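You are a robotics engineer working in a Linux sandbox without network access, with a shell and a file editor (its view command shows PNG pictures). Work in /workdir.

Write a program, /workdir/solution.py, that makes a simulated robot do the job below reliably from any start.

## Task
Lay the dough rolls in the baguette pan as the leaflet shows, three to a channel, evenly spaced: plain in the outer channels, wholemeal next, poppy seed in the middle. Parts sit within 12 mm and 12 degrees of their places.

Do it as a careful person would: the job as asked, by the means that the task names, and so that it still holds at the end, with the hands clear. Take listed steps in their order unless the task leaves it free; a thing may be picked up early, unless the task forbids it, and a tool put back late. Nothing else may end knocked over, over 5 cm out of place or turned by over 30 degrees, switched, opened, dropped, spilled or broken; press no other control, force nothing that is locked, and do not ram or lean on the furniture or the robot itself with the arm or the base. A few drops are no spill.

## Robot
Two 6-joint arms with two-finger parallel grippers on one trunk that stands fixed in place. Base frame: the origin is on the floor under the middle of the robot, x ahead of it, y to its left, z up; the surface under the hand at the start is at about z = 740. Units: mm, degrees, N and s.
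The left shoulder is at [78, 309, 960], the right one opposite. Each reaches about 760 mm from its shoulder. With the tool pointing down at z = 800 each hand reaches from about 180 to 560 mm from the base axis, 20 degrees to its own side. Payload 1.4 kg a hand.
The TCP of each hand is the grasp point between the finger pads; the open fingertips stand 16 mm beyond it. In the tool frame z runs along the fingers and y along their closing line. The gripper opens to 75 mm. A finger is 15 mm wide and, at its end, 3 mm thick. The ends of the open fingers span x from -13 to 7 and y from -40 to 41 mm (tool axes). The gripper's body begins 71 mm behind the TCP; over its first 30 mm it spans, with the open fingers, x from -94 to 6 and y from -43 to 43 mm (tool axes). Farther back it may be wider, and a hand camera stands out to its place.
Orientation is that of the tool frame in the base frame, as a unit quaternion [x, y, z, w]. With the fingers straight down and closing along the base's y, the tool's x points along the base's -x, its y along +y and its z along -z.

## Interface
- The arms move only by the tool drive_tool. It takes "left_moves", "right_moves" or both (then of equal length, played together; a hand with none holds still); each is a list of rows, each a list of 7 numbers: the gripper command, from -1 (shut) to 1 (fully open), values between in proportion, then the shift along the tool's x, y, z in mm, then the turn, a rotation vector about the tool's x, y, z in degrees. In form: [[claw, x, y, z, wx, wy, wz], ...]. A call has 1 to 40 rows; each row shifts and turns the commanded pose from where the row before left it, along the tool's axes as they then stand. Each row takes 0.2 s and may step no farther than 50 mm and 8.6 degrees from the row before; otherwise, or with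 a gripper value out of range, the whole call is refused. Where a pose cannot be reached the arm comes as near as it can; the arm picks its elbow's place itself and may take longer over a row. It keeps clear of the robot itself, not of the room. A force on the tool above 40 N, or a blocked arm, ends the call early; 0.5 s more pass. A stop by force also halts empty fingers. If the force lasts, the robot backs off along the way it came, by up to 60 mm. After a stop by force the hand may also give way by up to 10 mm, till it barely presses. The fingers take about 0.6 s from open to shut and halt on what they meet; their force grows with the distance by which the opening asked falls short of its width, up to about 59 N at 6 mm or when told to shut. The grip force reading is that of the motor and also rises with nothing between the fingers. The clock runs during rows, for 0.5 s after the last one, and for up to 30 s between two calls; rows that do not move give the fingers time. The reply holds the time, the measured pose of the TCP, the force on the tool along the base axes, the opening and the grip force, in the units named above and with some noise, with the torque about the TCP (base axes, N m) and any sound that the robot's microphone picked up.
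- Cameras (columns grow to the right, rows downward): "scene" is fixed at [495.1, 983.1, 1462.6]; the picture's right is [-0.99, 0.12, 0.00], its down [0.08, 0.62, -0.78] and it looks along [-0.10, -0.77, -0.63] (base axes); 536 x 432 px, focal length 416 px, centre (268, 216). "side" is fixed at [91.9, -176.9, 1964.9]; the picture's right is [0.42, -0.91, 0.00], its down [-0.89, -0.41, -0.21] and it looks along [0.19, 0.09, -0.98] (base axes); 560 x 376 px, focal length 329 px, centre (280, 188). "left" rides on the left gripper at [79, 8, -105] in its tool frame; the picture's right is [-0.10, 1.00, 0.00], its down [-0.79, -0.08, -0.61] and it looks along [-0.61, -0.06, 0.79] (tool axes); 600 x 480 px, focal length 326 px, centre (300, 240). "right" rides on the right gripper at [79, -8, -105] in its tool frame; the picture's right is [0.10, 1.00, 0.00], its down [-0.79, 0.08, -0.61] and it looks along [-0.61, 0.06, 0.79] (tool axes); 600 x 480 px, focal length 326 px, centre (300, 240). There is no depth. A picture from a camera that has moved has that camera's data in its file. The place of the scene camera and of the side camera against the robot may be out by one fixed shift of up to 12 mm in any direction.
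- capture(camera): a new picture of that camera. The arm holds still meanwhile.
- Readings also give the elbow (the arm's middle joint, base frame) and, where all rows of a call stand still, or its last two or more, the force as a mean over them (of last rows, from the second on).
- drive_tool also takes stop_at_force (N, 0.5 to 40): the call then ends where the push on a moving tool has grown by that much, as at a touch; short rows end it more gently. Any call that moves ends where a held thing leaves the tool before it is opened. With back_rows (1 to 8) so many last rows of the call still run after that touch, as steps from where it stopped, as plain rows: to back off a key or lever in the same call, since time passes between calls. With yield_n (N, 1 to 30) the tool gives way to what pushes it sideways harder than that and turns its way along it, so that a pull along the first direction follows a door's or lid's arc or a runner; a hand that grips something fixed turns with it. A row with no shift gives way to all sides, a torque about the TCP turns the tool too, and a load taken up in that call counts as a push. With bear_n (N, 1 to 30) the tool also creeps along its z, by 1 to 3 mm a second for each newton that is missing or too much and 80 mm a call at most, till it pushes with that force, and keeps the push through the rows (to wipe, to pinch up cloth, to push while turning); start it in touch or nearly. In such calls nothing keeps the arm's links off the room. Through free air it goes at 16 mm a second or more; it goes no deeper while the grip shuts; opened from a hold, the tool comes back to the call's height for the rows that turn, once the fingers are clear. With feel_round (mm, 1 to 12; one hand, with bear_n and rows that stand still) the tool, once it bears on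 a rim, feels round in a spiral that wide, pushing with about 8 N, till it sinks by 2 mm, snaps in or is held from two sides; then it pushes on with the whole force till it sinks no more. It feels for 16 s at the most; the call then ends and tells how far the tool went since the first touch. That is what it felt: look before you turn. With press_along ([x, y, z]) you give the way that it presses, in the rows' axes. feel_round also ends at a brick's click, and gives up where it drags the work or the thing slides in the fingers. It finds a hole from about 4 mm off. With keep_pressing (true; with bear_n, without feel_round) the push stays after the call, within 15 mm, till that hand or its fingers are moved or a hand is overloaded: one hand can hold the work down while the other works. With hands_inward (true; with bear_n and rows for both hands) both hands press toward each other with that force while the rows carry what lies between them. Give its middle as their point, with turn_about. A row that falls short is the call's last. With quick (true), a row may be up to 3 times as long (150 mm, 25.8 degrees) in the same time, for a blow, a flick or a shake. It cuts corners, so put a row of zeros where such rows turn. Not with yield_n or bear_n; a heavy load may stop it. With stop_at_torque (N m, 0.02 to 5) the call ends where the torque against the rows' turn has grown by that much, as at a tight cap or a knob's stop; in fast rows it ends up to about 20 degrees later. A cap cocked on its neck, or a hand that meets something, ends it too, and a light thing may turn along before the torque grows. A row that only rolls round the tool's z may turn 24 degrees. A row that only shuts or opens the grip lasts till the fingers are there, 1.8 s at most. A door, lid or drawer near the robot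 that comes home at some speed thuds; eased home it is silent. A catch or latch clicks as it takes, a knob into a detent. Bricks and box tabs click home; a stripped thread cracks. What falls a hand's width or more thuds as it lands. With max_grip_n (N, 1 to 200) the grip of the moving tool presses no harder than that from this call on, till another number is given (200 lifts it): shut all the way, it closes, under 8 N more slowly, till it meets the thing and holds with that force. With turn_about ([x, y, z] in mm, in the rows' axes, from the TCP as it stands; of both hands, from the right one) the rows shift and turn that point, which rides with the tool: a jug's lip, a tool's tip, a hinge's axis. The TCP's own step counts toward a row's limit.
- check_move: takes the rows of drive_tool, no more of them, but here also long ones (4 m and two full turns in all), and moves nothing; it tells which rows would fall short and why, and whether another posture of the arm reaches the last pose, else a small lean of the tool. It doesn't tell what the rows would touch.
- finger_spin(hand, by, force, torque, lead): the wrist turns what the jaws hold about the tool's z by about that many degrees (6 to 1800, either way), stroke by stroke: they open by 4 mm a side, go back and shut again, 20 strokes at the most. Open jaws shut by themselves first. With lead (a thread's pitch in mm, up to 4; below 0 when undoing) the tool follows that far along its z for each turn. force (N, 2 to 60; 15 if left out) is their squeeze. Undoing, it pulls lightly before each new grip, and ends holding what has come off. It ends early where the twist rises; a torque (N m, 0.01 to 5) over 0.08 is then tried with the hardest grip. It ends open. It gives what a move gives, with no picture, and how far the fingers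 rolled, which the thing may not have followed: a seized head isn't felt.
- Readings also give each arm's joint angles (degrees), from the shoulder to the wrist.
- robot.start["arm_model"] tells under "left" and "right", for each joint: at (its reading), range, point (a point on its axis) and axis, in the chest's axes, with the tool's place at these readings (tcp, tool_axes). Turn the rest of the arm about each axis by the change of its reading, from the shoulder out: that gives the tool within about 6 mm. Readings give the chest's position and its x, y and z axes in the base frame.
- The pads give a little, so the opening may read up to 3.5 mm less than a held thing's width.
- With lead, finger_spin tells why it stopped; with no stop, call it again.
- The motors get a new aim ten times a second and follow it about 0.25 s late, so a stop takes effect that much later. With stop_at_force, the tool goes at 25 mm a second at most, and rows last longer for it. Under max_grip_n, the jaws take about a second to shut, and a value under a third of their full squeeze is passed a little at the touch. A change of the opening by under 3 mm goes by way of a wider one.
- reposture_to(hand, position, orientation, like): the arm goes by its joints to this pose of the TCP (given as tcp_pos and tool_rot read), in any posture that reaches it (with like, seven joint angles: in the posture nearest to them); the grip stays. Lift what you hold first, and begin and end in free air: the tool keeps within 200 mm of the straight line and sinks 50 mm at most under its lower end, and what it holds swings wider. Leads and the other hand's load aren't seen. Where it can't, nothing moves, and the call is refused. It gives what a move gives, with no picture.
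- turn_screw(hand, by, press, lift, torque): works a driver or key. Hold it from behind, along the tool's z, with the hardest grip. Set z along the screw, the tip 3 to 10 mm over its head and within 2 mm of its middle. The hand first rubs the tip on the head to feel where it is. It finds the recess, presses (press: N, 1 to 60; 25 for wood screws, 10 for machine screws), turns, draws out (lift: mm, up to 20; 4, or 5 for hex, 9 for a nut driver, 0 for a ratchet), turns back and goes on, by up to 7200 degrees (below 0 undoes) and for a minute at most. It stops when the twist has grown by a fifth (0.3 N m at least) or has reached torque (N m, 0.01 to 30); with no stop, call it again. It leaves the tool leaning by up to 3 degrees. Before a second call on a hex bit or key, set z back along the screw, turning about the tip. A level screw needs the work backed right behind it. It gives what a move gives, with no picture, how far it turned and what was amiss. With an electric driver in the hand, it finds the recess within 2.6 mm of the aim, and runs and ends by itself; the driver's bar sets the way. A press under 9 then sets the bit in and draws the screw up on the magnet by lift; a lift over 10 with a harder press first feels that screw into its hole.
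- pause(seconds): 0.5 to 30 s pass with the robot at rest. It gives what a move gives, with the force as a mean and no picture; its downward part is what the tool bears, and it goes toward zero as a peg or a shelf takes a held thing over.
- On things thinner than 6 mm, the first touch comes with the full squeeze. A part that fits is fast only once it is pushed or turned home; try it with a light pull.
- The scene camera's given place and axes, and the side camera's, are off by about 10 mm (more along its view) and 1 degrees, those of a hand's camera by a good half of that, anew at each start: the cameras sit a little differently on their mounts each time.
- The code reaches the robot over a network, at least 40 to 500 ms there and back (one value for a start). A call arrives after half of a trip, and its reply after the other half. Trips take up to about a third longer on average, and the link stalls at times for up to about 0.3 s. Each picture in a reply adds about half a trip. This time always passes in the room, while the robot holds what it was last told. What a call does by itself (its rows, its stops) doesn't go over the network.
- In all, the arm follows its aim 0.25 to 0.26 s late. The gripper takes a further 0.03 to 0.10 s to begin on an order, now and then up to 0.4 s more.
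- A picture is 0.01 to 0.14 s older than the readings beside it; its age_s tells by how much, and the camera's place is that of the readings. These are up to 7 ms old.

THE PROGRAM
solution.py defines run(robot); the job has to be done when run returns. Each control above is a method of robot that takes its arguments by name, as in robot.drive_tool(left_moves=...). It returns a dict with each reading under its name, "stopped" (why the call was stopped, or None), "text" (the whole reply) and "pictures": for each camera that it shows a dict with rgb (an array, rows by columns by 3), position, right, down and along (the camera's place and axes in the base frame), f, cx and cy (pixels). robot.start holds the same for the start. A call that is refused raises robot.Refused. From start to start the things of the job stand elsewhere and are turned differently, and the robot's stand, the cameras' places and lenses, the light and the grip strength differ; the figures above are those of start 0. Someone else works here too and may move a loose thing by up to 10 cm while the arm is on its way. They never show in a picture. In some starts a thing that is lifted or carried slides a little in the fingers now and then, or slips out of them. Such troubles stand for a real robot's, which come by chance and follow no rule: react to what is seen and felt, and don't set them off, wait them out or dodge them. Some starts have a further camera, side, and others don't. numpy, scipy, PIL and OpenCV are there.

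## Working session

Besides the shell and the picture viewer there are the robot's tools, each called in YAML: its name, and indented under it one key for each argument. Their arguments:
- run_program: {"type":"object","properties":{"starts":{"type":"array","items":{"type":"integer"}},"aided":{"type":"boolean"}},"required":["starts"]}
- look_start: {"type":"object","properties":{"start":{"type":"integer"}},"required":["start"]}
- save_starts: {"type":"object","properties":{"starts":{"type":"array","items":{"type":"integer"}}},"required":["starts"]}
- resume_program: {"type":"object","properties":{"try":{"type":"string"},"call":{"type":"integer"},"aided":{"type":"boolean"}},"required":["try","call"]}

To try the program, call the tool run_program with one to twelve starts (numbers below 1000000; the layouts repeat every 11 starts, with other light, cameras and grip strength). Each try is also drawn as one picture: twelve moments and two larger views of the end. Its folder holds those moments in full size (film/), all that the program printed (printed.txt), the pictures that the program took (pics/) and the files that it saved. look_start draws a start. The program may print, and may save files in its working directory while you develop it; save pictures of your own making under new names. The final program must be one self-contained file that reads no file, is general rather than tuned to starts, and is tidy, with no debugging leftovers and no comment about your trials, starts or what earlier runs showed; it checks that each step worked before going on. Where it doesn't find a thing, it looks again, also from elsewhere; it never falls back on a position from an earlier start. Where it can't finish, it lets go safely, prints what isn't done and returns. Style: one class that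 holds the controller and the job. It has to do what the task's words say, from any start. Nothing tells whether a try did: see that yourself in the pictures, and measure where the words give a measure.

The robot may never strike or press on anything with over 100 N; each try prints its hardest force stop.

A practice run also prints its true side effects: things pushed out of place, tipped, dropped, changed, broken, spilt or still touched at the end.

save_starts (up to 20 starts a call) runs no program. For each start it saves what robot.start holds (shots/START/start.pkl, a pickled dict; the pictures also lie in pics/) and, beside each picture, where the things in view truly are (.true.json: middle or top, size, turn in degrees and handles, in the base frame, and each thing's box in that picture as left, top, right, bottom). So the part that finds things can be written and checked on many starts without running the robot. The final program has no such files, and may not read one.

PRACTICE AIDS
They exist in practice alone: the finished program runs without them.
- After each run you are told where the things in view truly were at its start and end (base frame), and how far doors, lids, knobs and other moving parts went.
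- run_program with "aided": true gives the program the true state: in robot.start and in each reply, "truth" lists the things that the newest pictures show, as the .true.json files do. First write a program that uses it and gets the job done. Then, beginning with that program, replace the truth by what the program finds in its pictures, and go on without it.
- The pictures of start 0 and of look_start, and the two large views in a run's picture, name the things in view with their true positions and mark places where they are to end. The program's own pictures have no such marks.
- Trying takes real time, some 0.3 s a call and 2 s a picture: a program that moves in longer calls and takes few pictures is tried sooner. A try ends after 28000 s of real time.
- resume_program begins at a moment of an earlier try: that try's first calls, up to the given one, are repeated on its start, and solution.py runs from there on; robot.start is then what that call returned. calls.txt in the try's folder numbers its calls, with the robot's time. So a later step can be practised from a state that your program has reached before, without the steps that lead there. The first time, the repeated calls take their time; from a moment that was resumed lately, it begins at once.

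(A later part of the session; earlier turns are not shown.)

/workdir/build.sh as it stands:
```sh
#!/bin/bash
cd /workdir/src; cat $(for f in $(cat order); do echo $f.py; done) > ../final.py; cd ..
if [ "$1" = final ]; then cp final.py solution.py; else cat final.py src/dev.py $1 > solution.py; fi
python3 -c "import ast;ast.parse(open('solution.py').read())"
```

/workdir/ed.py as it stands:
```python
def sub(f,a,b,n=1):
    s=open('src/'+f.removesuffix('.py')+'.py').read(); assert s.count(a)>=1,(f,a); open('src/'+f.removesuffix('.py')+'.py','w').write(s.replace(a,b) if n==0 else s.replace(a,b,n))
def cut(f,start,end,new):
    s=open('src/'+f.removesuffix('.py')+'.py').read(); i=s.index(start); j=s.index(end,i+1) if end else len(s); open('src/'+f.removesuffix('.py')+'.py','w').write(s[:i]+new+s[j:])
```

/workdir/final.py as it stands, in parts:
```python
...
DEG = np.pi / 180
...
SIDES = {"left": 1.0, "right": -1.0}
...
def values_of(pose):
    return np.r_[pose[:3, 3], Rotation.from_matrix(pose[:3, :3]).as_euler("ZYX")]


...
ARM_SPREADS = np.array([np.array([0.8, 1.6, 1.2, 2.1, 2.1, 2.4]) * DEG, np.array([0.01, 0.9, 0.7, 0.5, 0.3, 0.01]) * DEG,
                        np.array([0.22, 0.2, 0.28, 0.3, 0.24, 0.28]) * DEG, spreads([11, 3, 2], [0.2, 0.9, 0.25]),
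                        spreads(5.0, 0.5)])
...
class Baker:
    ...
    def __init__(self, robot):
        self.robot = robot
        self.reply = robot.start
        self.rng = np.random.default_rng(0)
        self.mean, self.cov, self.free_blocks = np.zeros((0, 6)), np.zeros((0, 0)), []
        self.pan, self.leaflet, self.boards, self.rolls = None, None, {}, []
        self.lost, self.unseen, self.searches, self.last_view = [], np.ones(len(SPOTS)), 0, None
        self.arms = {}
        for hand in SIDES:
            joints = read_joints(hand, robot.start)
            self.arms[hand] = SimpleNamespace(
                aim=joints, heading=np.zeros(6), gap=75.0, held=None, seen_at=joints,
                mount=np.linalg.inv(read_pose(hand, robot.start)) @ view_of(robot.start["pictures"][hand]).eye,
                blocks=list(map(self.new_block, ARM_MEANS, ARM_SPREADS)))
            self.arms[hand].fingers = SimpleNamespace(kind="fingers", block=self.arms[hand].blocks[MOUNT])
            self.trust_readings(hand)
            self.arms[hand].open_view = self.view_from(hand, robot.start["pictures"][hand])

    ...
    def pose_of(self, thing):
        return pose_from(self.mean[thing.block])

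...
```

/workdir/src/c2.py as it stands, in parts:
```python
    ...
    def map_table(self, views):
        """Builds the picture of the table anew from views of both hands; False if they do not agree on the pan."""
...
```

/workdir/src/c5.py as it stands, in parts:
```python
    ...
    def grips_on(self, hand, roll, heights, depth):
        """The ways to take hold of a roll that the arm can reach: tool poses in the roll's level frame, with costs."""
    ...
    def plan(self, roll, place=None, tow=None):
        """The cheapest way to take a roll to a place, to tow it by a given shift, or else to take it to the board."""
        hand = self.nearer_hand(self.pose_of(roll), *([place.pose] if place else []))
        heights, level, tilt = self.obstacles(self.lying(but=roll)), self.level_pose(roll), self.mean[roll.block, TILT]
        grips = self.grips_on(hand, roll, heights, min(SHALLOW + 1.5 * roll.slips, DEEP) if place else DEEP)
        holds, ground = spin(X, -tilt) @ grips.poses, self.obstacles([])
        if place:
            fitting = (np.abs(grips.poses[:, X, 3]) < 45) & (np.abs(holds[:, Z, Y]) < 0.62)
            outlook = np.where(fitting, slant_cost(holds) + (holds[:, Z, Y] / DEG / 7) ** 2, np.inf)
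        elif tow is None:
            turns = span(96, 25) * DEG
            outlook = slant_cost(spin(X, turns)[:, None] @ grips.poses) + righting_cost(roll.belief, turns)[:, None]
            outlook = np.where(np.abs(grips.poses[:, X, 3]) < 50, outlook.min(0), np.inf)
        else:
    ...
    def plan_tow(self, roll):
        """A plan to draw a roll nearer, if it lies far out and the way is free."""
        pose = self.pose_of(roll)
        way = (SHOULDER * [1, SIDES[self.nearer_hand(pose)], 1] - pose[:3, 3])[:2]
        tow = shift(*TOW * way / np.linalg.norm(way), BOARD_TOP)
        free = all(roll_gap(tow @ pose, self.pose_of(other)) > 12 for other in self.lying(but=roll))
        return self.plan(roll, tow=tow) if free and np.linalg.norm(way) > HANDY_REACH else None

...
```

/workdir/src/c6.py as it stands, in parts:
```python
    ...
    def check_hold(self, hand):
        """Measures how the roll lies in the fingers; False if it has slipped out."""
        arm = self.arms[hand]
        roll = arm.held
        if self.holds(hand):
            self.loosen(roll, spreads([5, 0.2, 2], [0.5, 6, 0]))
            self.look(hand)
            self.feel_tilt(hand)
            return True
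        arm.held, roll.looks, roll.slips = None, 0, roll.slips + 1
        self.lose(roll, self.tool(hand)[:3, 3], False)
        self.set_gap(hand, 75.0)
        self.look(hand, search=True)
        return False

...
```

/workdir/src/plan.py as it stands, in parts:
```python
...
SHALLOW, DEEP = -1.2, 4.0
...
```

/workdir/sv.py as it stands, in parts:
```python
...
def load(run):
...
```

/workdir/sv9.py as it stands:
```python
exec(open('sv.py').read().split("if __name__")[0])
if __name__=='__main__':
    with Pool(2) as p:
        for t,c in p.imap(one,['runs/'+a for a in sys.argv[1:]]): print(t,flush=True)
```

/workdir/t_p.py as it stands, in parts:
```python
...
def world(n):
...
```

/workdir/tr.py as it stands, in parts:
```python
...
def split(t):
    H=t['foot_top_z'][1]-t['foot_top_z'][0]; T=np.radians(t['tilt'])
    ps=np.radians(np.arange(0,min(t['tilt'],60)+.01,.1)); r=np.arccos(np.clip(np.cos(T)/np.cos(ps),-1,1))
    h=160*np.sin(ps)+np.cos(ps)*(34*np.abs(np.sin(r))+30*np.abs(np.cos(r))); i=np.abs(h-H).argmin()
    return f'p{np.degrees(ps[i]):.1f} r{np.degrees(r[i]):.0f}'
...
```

```bash
cd /workdir && cat > e44.py <<'E'
from ed import *
sub('c1','gap=75.0, held=None,','gap=75.0, held=None, slips=0,')
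sub('c6','''        arm.held, roll.looks, roll.slips = None, 0, roll.slips + 1
''','''        arm.held, arm.slips, roll.looks, roll.slips = None, arm.slips + 1, 0, roll.slips + 1
''')
sub('c5','''        grips = self.grips_on(hand, roll, heights, min(SHALLOW + 1.5 * roll.slips, DEEP) if place else DEEP)
''','''        depth = SHALLOW + 1.5 * roll.slips + 0.7 * min(self.arms[hand].slips, 3)
        grips = self.grips_on(hand, roll, heights, min(depth, DEEP) if place else DEEP)
''')
E
python3 e44.py; ./build.sh; cat t_p.py | head -40; python3 sv9.py 033_start0 034_start25 033_start7 | cut -c1-300
```

```text
exec(open('off.py').read())
BO={4:((55,440,0),(55,-440,0)),7:((55,440,0),(55,-440,0)),0:((61,429.5,2.8),(48.6,-431,-3.9)),1:((52,457.5,-5),(48,-435,1.7)),10:((37,419,-.9),(51.5,-440.5,.8)),2:((73.6,461.5,-3.5),(33.4,-467,-2)),3:((34.5,465,.5),(67,-443,-4.9)),5:((45,443,3.4),(40,-429,-1.8)),6:((72,464,2),(53,-416,.7)),8:((54,436,-2.2),(48,-466,-3.5)),9:((39.5,442.6,.1),(49.6,-427.7,-1.7))}
def world(n):
    st=pickle.load(open(f'shots/{n}/start.pkl','rb')); B=Baker(SimpleNamespace(start=st))
    T=pickle.load(open({4:'runs/016_start4',7:'runs/031_start7'}.get(n,f'runs/014_start{n}')+'/log.pkl','rb'))[0][2]['truth']; px,py=[t for t in T if 'pan' in t['name']][0]['centre'][:2]
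    B.pan=B.new_thing("pan",[px+30*(px<350),py,740,0,0,0],np.ones(6)); B.leaflet=shift(px+220,py,740); B.boards={h:B.new_thing('board',[px+b[0],py+b[1],740,b[2]*DEG,0,0],np.ones(6)) for h,b in zip(SIDES,BO[n])}
    for t in T:
        if 'roll' in t['name']:
            x,y,z=axis_of(t); z2,p,e=resting(B.heights(),x,y,t['yaw']*DEG); tilt=t['tilt']*DEG*(t['tilt']>20)
            B.rolls.append(B.new_thing(kind_of(t),[x,y,z if tilt else z2,t['yaw']*DEG,p,tilt],np.ones(6),tries=0,slips=0,restings=0,strikes=0,looks=0,old_belief=None,was_upright=False,doubted=False,belief=tilt_prior(tilt,2*DEG,.01)))
    return B
def told(B,p):
    T=B.level_pose(p.roll)@p.grip
    return f"{p.roll.kind[:2]}{B.mean[p.roll.block,:2].round()}>{p.place.number if p.place else 'B'} c{p.cost:.0f} s{p.grip[0,3]:.0f} l{np.arcsin(T[2,1])/DEG:.0f} p{np.arcsin(T[2,0])/DEG:.0f} d{p.depth:.0f} g{p.gap:.0f} sl{p.slide:.0f} e{B.joints_for(p.hand,T)[2]/DEG:.0f} R{p.release[0,2]/DEG:.0f},{np.arcsin(p.release[2,0])/DEG:.0f}e{B.joints_for(p.hand,p.release)[2]/DEG:.0f}"
if __name__=='__main__':
  for n in map(int,sys.argv[1:]):
    B=world(n); out=[]; t0=time.time(); order=[]
    for i in range(24):
        p=B.next_step()
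        if not p or not p.hand: break
        p.roll.tries+=1; p.roll.restings+=not p.place
        if p.cost>12 or not p.place or abs(p.release[0,2])>6*DEG: out.append(told(B,p))
        if p.place: B.mean[p.roll.block]=values_of(p.place.pose); order.append(p.place.channel)
        elif p.tow is not None: m=B.mean[p.roll.block]; m[:2]+=p.tow[:2,3]; m[2],m[4],_=B.rest_of(p.roll); out[-1]+='TOW'
        else:
            T,C=B.targets_for(p.hand,p.roll,None,p.grip[None]); B.mean[p.roll.block]=values_of(T[C[0].argmin()])*[1,1,0,1,0,0]+[0,0,765.3,0,0,0]
        p.roll.belief=tilt_prior(0,2*DEG,.01)
    r,pl=B.still_to_do(); print(n,round(time.time()-t0),''.join(map(str,order)),'; '.join(out),'LEFT',[B.mean[x.block,:2].round() for x in r],[x.number for x in pl])
033_start0 n15 ['[-4.1  0.6  0.1]'] gauge[0.3 0.8 0. ] rms0.4 pan[0.5 0.6]0.1 0.77 board0.95 wh0.98 false[] missing[] off[]
034_start25 n13 ['[ 6.  -1.7  0.2]'] gauge[-1.2  1.   0.1] rms2.0 pan[0.3 0.1]0.1 0.72 board0.96 wh0.91 false[] missing[('pl', 159, 507), ('wh', 666, 326)] off['683,465:[-7. -0.]y3', '675,-294:[-5. -1.]y1']
033_start7 n12 ['[ 4.9 -1.7 -0.6]'] gauge[-1.  -0.5 -0.1] rms0.6 pan[-1.5 -0.5]-0.1 0.86 board0.89 wh0.97 false[] missing[('wh', 352, 553), ('po', 699, 538), ('pl', 747, -332)] off[]
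```

```bash
cd /workdir && (python3 t_p.py 0 1 2 3 4 5 > o1.txt & python3 t_p.py 6 7 8 9 10 > o2.txt; wait); cat o1.txt o2.txt | sed 's/\. / /g;s/\.]/]/g;s/  */ /g'
```

```text
0 6 000111222333444 po[664 514]>B c4 s0 l-28 p-0 d4 g55 sl4 e42 R23,-0e102; wh[727 319]>B c35 s-27 l-32 p-14 d4 g54 sl4 e40 R31,-13e123 LEFT [] []
1 8 000111222333444 pl[ 586 -327]>2 c17 s23 l-16 p-38 d-1 g55 sl0 e80 R10,-39e36; po[753 596]>B c19 s-71 l24 p-42 d4 g44 sl0 e35 R37,-42e82TOW; po[679 565]>B c13 s-32 l-4 p-40 d4 g54 sl0 e38 R3,-40e90; wh[ 726 -346]>B c4 s-33 l-4 p-38 d4 g54 sl0 e37 R22,-48e128; pl[758 391]>B c22 s32 l-36 p-31 d4 g46 sl4 e34 R36,-39e114 LEFT [] []
2 7 000111222333444 pl[665 553]>B c14 s29 l-24 p-22 d4 g54 sl3 e34 R19,-22e60; po[739 366]>B c12 s42 l-20 p-30 d4 g52 sl0 e34 R-4,-32e86 LEFT [] []
3 21 000111222333444 wh[683 465]>B c1 s0 l28 p-0 d4 g55 sl4 e40 R11,-0e109; wh[ 675 -294]>B c-0 s15 l20 p-15 d4 g55 sl1 e40 R20,-15e114; wh[ 195 -386]>B c11 s-36 l20 p-0 d4 g44 sl0 e146 R14,-0e44; wh[666 326]>B c16 s18 l-12 p-31 d4 g54 sl0 e35 R31,-27e89; pl[159 507]>B c-5 s-26 l0 p8 d4 g54 sl0 e120 R-8,8e67; pl[409 510]>12 c13 s12 l16 p-0 d-1 g55 sl0 e88 R-13,-0e151; pl[ 312 -388]>13 c15 s-0 l16 p-0 d-1 g55 sl0 e147 R-13,-0e131; pl[ 253 -387]>14 c15 s0 l16 p-0 d-1 g55 sl0 e134 R-13,-0e84 LEFT [] []
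4 6 000111222333444 wh[ 676 -319]>B c1 s0 l24 p-0 d4 g55 sl3 e45 R20,-0e106; po[706 468]>B c12 s44 l-12 p-32 d4 g52 sl0 e34 R-10,-39e84; wh[ 213 -381]>11 c8 s-2 l-12 p-8 d-1 g55 sl0 e145 R9,-8e95 LEFT [] []
5 7 000111222333444 po[651 507]>B c5 s-27 l16 p15 d4 g54 sl0 e35 R-10,16e93; wh[742 440]>B c47 s-34 l40 p-6 d4 g52 sl6 e33 R-26,-7e97; wh[ 192 -441]>10 c4 s-17 l-8 p16 d-1 g55 sl0 e122 R-6,16e135 LEFT [] []
6 6 000111222333444 po[756 384]>B c48 s20 l28 p-35 d4 g55 sl0 e36 R3,-37e56; wh[ 709 -418]>B c61 s-18 l28 p-28 d4 g46 sl3 e38 R30,-27e93 LEFT [] []
7 17 00011122333444 pl[ 747 -332]>B c47 s-0 l40 p-0 d2 g55 sl7 e39 R0,-0e98 LEFT [array([699., 538])] [8]
8 9 000111222333444 pl[631 529]>B c8 s3 l-20 p-15 d4 g55 sl1 e36 R16,-15e47; pl[ 568 -375]>1 c4 s2 l8 p8 d-1 g55 sl0 e58 R6,8e46; wh[ 618 -446]>4 c5 s14 l-8 p8 d-1 g55 sl0 e36 R-6,8e62; po[689 525]>B c4 s15 l28 p14 d4 g55 sl5 e36 R12,15e107; po[ 702 -423]>B c9 s-39 l-20 p15 d4 g52 sl1 e35 R14,15e116; wh[763 471]>B c63 s-22 l52 p-5 d1 g46 sl5 e39 R-7,-7e77 LEFT [] []
9 7 000111222333444 wh[ 649 -324]>B c-1 s-2 l16 p-1 d4 g55 sl0 e44 R12,8e82; po[716 366]>B c3 s-32 l8 p-35 d4 g54 sl0 e37 R-3,-40e102; pl[692 491]>B c11 s-20 l20 p-31 d4 g55 sl0 e37 R37,-38e148 LEFT [] []
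10 6 000111222333444 wh[669 421]>B c3 s-0 l20 p-0 d4 g55 sl0 e35 R16,-0e94; wh[ 630 -496]>4 c7 s7 l-12 p16 d-1 g55 sl0 e34 R-9,16e64; po[ 774 -457]>B c107 s21 l44 p-22 d-1 g47 sl5 e27 R-7,-26e82; po[763 244]>B c21 s45 l8 p-43 d4 g52 sl0 e38 R5,-40e127; wh[767 439]>B c54 s2 l48 p-5 d1 g55 sl8 e34 R-26,-7e99 LEFT [] []
```

```bash
cd /workdir && cat > t_p3.py <<'E'
exec(open('t_p.py').read().split("if __name__")[0])
from multiprocessing import Pool
if len(sys.argv)>2 and sys.argv[2].endswith('.py'): exec(open(sys.argv[2]).read())
def one(a):
    n,k=a; B=world(n); far=[r for r in B.rolls if B.mean[r.block,0]>690]
    if k>=len(far): return None
    roll=far[k]; B.rolls=[r for r in B.rolls if r is roll or B.mean[r.block,0]>640]; m=B.mean.copy(); rng=np.random.default_rng(n); out=[]
    for i in range(int(sys.argv[1])):
        B.mean=m.copy(); B.mean[roll.block,:3]+=rng.normal(size=3)*[1.5,1.5,1]; 
        for h in SIDES: B.mean[B.arms[h].blocks[0]]+=rng.normal(size=6)*ARM_SPREADS[0]*.7; B.mean[B.boards[h].block,0]+=rng.normal()*1.5
        p=B.plan(roll) or B.plan_tow(roll); out.append('--' if not p else f"{p.cost:.0f}/d{p.depth:.0f}"+'T'*(p.tow is not None))
    return f"{n} {m[roll.block,:2].round()} y{m[roll.block,3]/DEG:.0f} "+' '.join(out)
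with Pool(2) as p:
    for o in p.imap(one,list(product(range(11),range(3)))):
        if o: print(o,flush=True)
E
time python3 t_p3.py 10
```

```text
0 [727. 319.] y67 31/d4 30/d4 31/d4 31/d4 31/d4 31/d4 31/d4 31/d4 32/d3 32/d3
1 [758. 391.] y-159 12/d4 12/d4 12/d4 12/d4 12/d4 12/d4 12/d4 14/d4 12/d4 12/d4
1 [753. 596.] y17 19/d4T 19/d4T 20/d4T 19/d4T 18/d4T 19/d4T 18/d4T 23/d4T 19/d4T 17/d4T
1 [ 726. -346.] y9 11/d4 11/d4 11/d4 11/d4 11/d4 11/d4 11/d4 11/d4 11/d4 11/d4
2 [739. 366.] y-150 11/d4 10/d4 10/d4 10/d4 10/d4 10/d4 10/d4 10/d4 10/d4 10/d4
4 [706. 468.] y-156 11/d4 11/d4 11/d4 11/d4 11/d4 11/d4 11/d4 11/d4 10/d4 11/d4
5 [742. 440.] y97 38/d4 38/d3 38/d3 38/d2 39/d3 40/d3 38/d4 39/d2 41/d4 38/d3
6 [756. 384.] y144 46/d4 42/d4 40/d4 41/d4 42/d4 40/d4 41/d4 40/d4 42/d4 40/d4
6 [ 709. -418.] y111 67/d1 61/d4 61/d4 61/d4 61/d3 63/d4 66/d2 61/d4 63/d4 65/d4
7 [699. 538.] y86 -- 79/d4 -- -- -- -- -- 74/d4 -- 57/d4T
7 [ 747. -332.] y-95 47/d2 48/d1 47/d2 46/d3 46/d3 47/d2 47/d1 47/d2 47/d2 47/d2
8 [763. 471.] y106 62/d0 61/d0 60/d3 65/d-1 61/d3 64/d-1 62/d1 61/d3 61/d2 58/d4
8 [ 702. -423.] y-75 10/d3 10/d4 9/d4 10/d4 9/d4 10/d4 10/d4 9/d4 9/d4 9/d4
9 [692. 491.] y-28 11/d4 10/d4 10/d4 11/d3 11/d4 11/d4 11/d4 11/d3 11/d4 10/d4
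9 [716. 366.] y-21 9/d4 9/d4 9/d4 9/d4 9/d4 9/d4 9/d4 9/d4 9/d4 9/d4
10 [767. 439.] y100 -- -- -- -- -- -- -- -- -- --
10 [763. 244.] y159 15/d4 18/d4 15/d4 24/d4 15/d4 16/d4 15/d4 15/d4 15/d4 15/d4
10 [ 774. -457.] y118 111/d-2 102/d1 87/d0 91/d-1 85/d1 -- 115/d-0 89/d-1 101/d-1 87/d-1
real	0m38.372s
user	1m7.383s
sys	0m6.037s
```

```bash
cd /workdir && cat > t_b2.py <<'E'
exec(open('sv.py').read().split("if __name__")[0])
for run in sys.argv[1:]:
    B,V,T=load('runs/'+run); B.map_table(V); print(run,[values_of(np.linalg.inv(B.pose_of(B.pan))@B.pose_of(b))[[0,1,3]]*[1,1,1/DEG] for b in B.boards.values()])
E
python3 t_b2.py 033_start7 031_start7 033_start4; sed -n '/c309.*PLAN/,/c368.*PLAN/p' runs/033_start7/trace.txt | cut -c1-190 | head -32; python3 crop.py 033_start7 699 538 308 311 313 321
```

```text
033_start7 [array([ 60.6, 459.2,   2.3]), array([  53. , -450. ,    2.1])]
031_start7 [array([ 59.1, 459.9,   2.3]), array([  52.2, -450.3,    2. ])]
033_start4 [array([ 49.1, 431.8,   0.5]), array([  33.2, -427.2,   -2.3])]
 790.2 c309 p93 PLAN left po[698. 537. 754.] y86 p2 t28(0.85) |err[-0.9 -1.1 -0.6] y-0 T21 -> board try0 cost39.9 s-41 lean-32 pitch-11 depth-1.7 gap52 slide11 elbow35 (1s)
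 795.9 c311 p94   look l n14 [fi95 po92* bo89] po[698. 537. 754.] y86 p2 t28(0.85) |err[-0.9 -1.  -0.6] y-0 T21
 799.7 c313 p95   look l n14 [fi98 po88* bo100] po[698. 537. 754.] y86 p2 t28(0.85) |err[-0.8 -1.  -0.6] y-0 T21
 805.1 c315 p95   ease True miss[ 4.4  1.2 12.2] [690.6 498.7 781.9] lean-33 pitch-12 F[-8.9 -3.3  4.8]
 808.7 c316 p95   gap 0 -> 0.0
 810.2 c317 p95   gap 52 -> 51.7
 810.2 c317 p95   back T13 at [699.0, 544.0, 756.0] tool [698.7 498.1 780.2] F[1.8 1.2 1.9]
 812.8 c319 p96   look l n14 [fi95 po62* bo90] po[694. 541. 755.] y94 p1 t28(0.83) |err[-1.8 -2.4  1.9] y-1 T1
 812.8 c319 p96   pick False gap 52.2
 812.8 c319 p96 PLAN left po[694. 541. 755.] y94 p1 t28(0.83) |err[-1.8 -2.4  1.9] y-1 T1 -> board try1 cost39.5 s-41 lean-32 pitch-12 depth-0.5 gap52 slide11 elbow37 (1s)
 817.2 c321 p97   look l n14 [fi97 po90* bo88] po[694. 540. 755.] y94 p1 t28(0.82) |err[-1.9 -2.7  2.1] y-1 T1
 820.7 c323 p98   look l n14 [fi95 po93* bo91] po[694. 541. 755.] y94 p1 t28(0.80) |err[-2.1 -2.5  1.7] y-1 T1
 825.9 c325 p98   ease True miss[ 3.9 -1.4 11.6] [692.5 498.4 781. ] lean-33 pitch-12 F[-9.2 -3.9  4.4]
   STOP call 326 stopped in row 1 (left hand): the held thing left the tool; the commanded pose is now the measured one 
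 831.2 c328 p98   gap 0 -> 0.1
 832.9 c329 p98   gap 52 -> 52.2
 832.9 c329 p98   back T3 at [711.0, 545.0, 755.0] tool [699.  496.  779.2] F[-2.9 -0.3 -0.3]
 835.1 c331 p99   look l n14 [fi95 po28* bo78] po[709. 543. 758.] y95 p2 t28(0.79) |err[-1.8 -2.2  5.1] y-2 T3
 835.1 c331 p99   pick False gap 52.2
 835.1 c331 p99 PLAN left po[709. 543. 758.] y95 p2 t28(0.79) |err[-1.8 -2.2  5.1] y-2 T3 -> board try2 cost43.0 s-30 lean-36 pitch-23 depth4.0 gap46 slide0 elbow40 (1s)
 840.5 c333 p100   look l n14 [fi87 po85* bo38] po[708. 542. 758.] y95 p2 t24(0.77) |err[-2.8 -2.7  5.1] y-2 T3
 843.9 c335 p101   look l n14 [fi92 po79* bo35] po[708. 543. 758.] y95 p2 t24(0.76) |err[-2.7 -2.4  4.5] y-2 T3
 852.7 c340 p101   ease True miss[ 3.4 -1.   4.8] [708.2 511.1 772. ] lean-36 pitch-23 F[-10.4  -5.    5.3]
 855.0 c341 p101   gap 0 -> 29.9
 855.0 c341 p101   pick True gap 29.9
 857.7 c343 p102   look l n14 [fi83 po47* bo85] po[667. 502. 798.] y90 p8 t26(0.76) |err[-10.8  -3.5  17.4] y9 T24
 867.2 c346 p103   look l n14 [fi79 po47* pl0 pl71 pa56 bo25] po[533. 572. 793.] y-28 p1 t51(0.76) |err[-0.5  3.8 16.1] y3 T44
 877.2 c351 p103   ease True miss[2.2 3.8 5.2] [529.2 577.8 775.1] lean-8 pitch-39 F[-6.7 -0.4 12. ]
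 879.5 c352 p103   back T14 at [564.0, 564.0, 768.0] tool [530.6 576.3 776.2] F[ 4.5  4.7 -1.4]
 881.8 c354 p104   look l n14 [fi89 pl0 po74* wh67 pl67 pa52 bo42] po[558. 568. 767.] y-25 p1 t52(0.36) |err[-5.5 -0.2  1.8] y-1 T1
 881.8 c354 p104 STUDY po[558. 568. 767.] y-25 p1 t52(0.36) |err[-5.5 -0.2  1.8] y-1 T1 (0s)
 888.4 c356 p105   look l n14 [fi80 po52* bo96] po[564. 573. 763.] y-25 p-0 t48(0.40) |err[-0.4  4.5 -2. ] y-1 T1Traceback (most recent call last):
  File "/workdir/crop.py", line 16, in <module>
    a=a.split(); out+=crops(a[0],float(a[1]),float(a[2]),map(int,a[3:]))
                      ~~~~~^^^^^^^^^^^^^^^^^^^^^^^^^^^^^^^^^^^^^^^^^^^^^
  File "/workdir/crop.py", line 7, in crops
    n,k,r=L[c]; assert n=='capture',(c,n); p=dict(r['pictures'][k['camera']],rgb=cv2.imread(F[c])[...,::-1].copy()); v=view_of(p)
                       ^^^^^^^^^^^^
AssertionError: (308, 'drive_tool')
```

```bash
cd /workdir && ls && wc -l src/* && cat build.sh && cat t_p.py && cat t_p3.py
```

```text
arm.py
bench.pkl
build.sh
cal.py
cal2.py
cal3.py
cam.py
cam2.py
cam3.py
cam4.py
cam5.py
cams7.pkl
col.pkl
crop.png
crop.py
d1.py
d2.py
d3.py
db.py
dv.py
e1.py
e20.py
e21.py
e22.py
e23.py
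e24.py
e25.py
e26.py
e27.py
e28.py
e29.py
e30.py
e31.py
e32.py
e33.py
e34.py
e35.py
e36.py
e37.py
e38.py
e39.py
e40.py
e41.py
e42.py
e43.py
e44.py
ed.py
ev.py
ev2.py
ev3.py
ev_018_start0.pkl
ev_018_start5.pkl
exp10.py
exp11.py
exp12.py
exp13.py
exp14.py
exp15.py
exp6.py
exp7.py
exp8.py
exp9.py
eyes.pkl
fb.py
fb2.py
fin.py
final.py
fits.pkl
gp.py
gp2.py
hist.py
hz.py
jd.py
k1.py
k1_023_start1.pkl
k1_023_start3.pkl
k1_025_start12.pkl
k1_025_start17.pkl
k1_025_start19.pkl
k1_025_start21.pkl
k2.py
k3.py
lag.py
lag2.py
lag3.py
lag4.py
lag5.py
lay.png
lay.py
ld.py
lk.py
m.py
mos.py
o1.txt
o2.txt
off.py
old
pc.py
pics
pv.py
rd.py
rel.py
rel2.py
replay.py
runs
sb.py
seat.py
seat2.py
seat3.py
see.py
shots
slides.py
sm.py
snap.py
snapfn.py
solution.py
src
st1.py
st2.py
st3.py
st4.py
start0
stats.pkl
stats0.pkl
stats6.pkl
sv.py
sv10.py
sv11.py
sv2.py
sv3.py
sv4.py
sv5.py
sv6.py
sv7.py
sv8.py
sv9.py
t_a.py
t_b.py
t_b2.py
t_c.py
t_c2.py
t_d.py
t_e.py
t_f.py
t_fing.py
t_g.py
t_h.py
t_leaf.py
t_p.py
t_p2.py
t_p3.py
t_plat.py
t_q.py
t_s.py
t_shape.py
t_sl.py
t_top.py
tcp.py
te.py
te2.py
te3.py
te4.py
te5.py
te6.py
te7.py
te_023_start1.pkl
te_023_start3.pkl
te_025_start12.pkl
te_025_start17.pkl
te_025_start19.pkl
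te_025_start21.pkl
te_029_start29.pkl
te_029_start32.pkl
te_031_start1.pkl
te_031_start10.pkl
te_031_start5.pkl
te_031_start7.pkl
te_031_start8.pkl
tr.py
v
var1.py
var2.py
where.py
x14.py
x15.py
z.py
z2.py
   149 src/c1.py
   365 src/c2.py
   148 src/c3.py
    95 src/c4.py
   200 src/c5.py
   258 src/c6.py
   111 src/dev.py
    85 src/edge.py
   204 src/find.py
   127 src/geo.py
    11 src/log.py
     1 src/order
   117 src/plan.py
   108 src/shapes.py
    76 src/vis.py
  2055 total
#!/bin/bash
cd /workdir/src; cat $(for f in $(cat order); do echo $f.py; done) > ../final.py; cd ..
if [ "$1" = final ]; then cp final.py solution.py; else cat final.py src/dev.py $1 > solution.py; fi
python3 -c "import ast;ast.parse(open('solution.py').read())"
exec(open('off.py').read())
BO={4:((55,440,0),(55,-440,0)),7:((55,440,0),(55,-440,0)),0:((61,429.5,2.8),(48.6,-431,-3.9)),1:((52,457.5,-5),(48,-435,1.7)),10:((37,419,-.9),(51.5,-440.5,.8)),2:((73.6,461.5,-3.5),(33.4,-467,-2)),3:((34.5,465,.5),(67,-443,-4.9)),5:((45,443,3.4),(40,-429,-1.8)),6:((72,464,2),(53,-416,.7)),8:((54,436,-2.2),(48,-466,-3.5)),9:((39.5,442.6,.1),(49.6,-427.7,-1.7))}
def world(n):
    st=pickle.load(open(f'shots/{n}/start.pkl','rb')); B=Baker(SimpleNamespace(start=st))
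    T=pickle.load(open({4:'runs/016_start4',7:'runs/031_start7'}.get(n,f'runs/014_start{n}')+'/log.pkl','rb'))[0][2]['truth']; px,py=[t for t in T if 'pan' in t['name']][0]['centre'][:2]
    B.pan=B.new_thing("pan",[px+30*(px<350),py,740,0,0,0],np.ones(6)); B.leaflet=shift(px+220,py,740); B.boards={h:B.new_thing('board',[px+b[0],py+b[1],740,b[2]*DEG,0,0],np.ones(6)) for h,b in zip(SIDES,BO[n])}
    for t in T:
        if 'roll' in t['name']:
            x,y,z=axis_of(t); z2,p,e=resting(B.heights(),x,y,t['yaw']*DEG); tilt=t['tilt']*DEG*(t['tilt']>20)
            B.rolls.append(B.new_thing(kind_of(t),[x,y,z if tilt else z2,t['yaw']*DEG,p,tilt],np.ones(6),tries=0,slips=0,restings=0,strikes=0,looks=0,old_belief=None,was_upright=False,doubted=False,belief=tilt_prior(tilt,2*DEG,.01)))
    return B
def told(B,p):
    T=B.level_pose(p.roll)@p.grip
    return f"{p.roll.kind[:2]}{B.mean[p.roll.block,:2].round()}>{p.place.number if p.place else 'B'} c{p.cost:.0f} s{p.grip[0,3]:.0f} l{np.arcsin(T[2,1])/DEG:.0f} p{np.arcsin(T[2,0])/DEG:.0f} d{p.depth:.0f} g{p.gap:.0f} sl{p.slide:.0f} e{B.joints_for(p.hand,T)[2]/DEG:.0f} R{p.release[0,2]/DEG:.0f},{np.arcsin(p.release[2,0])/DEG:.0f}e{B.joints_for(p.hand,p.release)[2]/DEG:.0f}"
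if __name__=='__main__':
  for n in map(int,sys.argv[1:]):
    B=world(n); out=[]; t0=time.time(); order=[]
    for i in range(24):
        p=B.next_step()
        if not p or not p.hand: break
        p.roll.tries+=1; p.roll.restings+=not p.place
        if p.cost>12 or not p.place or abs(p.release[0,2])>6*DEG: out.append(told(B,p))
        if p.place: B.mean[p.roll.block]=values_of(p.place.pose); order.append(p.place.channel)
        elif p.tow is not None: m=B.mean[p.roll.block]; m[:2]+=p.tow[:2,3]; m[2],m[4],_=B.rest_of(p.roll); out[-1]+='TOW'
        else:
            T,C=B.targets_for(p.hand,p.roll,None,p.grip[None]); B.mean[p.roll.block]=values_of(T[C[0].argmin()])*[1,1,0,1,0,0]+[0,0,765.3,0,0,0]
        p.roll.belief=tilt_prior(0,2*DEG,.01)
    r,pl=B.still_to_do(); print(n,round(time.time()-t0),''.join(map(str,order)),'; '.join(out),'LEFT',[B.mean[x.block,:2].round() for x in r],[x.number for x in pl])
exec(open('t_p.py').read().split("if __name__")[0])
from multiprocessing import Pool
if len(sys.argv)>2 and sys.argv[2].endswith('.py'): exec(open(sys.argv[2]).read())
def one(a):
    n,k=a; B=world(n); far=[r for r in B.rolls if B.mean[r.block,0]>690]
    if k>=len(far): return None
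    roll=far[k]; B.rolls=[r for r in B.rolls if r is roll or B.mean[r.block,0]>640]; m=B.mean.copy(); rng=np.random.default_rng(n); out=[]
    for i in range(int(sys.argv[1])):
        B.mean=m.copy(); B.mean[roll.block,:3]+=rng.normal(size=3)*[1.5,1.5,1]; 
        for h in SIDES: B.mean[B.arms[h].blocks[0]]+=rng.normal(size=6)*ARM_SPREADS[0]*.7; B.mean[B.boards[h].block,0]+=rng.normal()*1.5
        p=B.plan(roll) or B.plan_tow(roll); out.append('--' if not p else f"{p.cost:.0f}/d{p.depth:.0f}"+'T'*(p.tow is not None))
    return f"{n} {m[roll.block,:2].round()} y{m[roll.block,3]/DEG:.0f} "+' '.join(out)
with Pool(2) as p:
    for o in p.imap(one,list(product(range(11),range(3)))):
        if o: print(o,flush=True)
```

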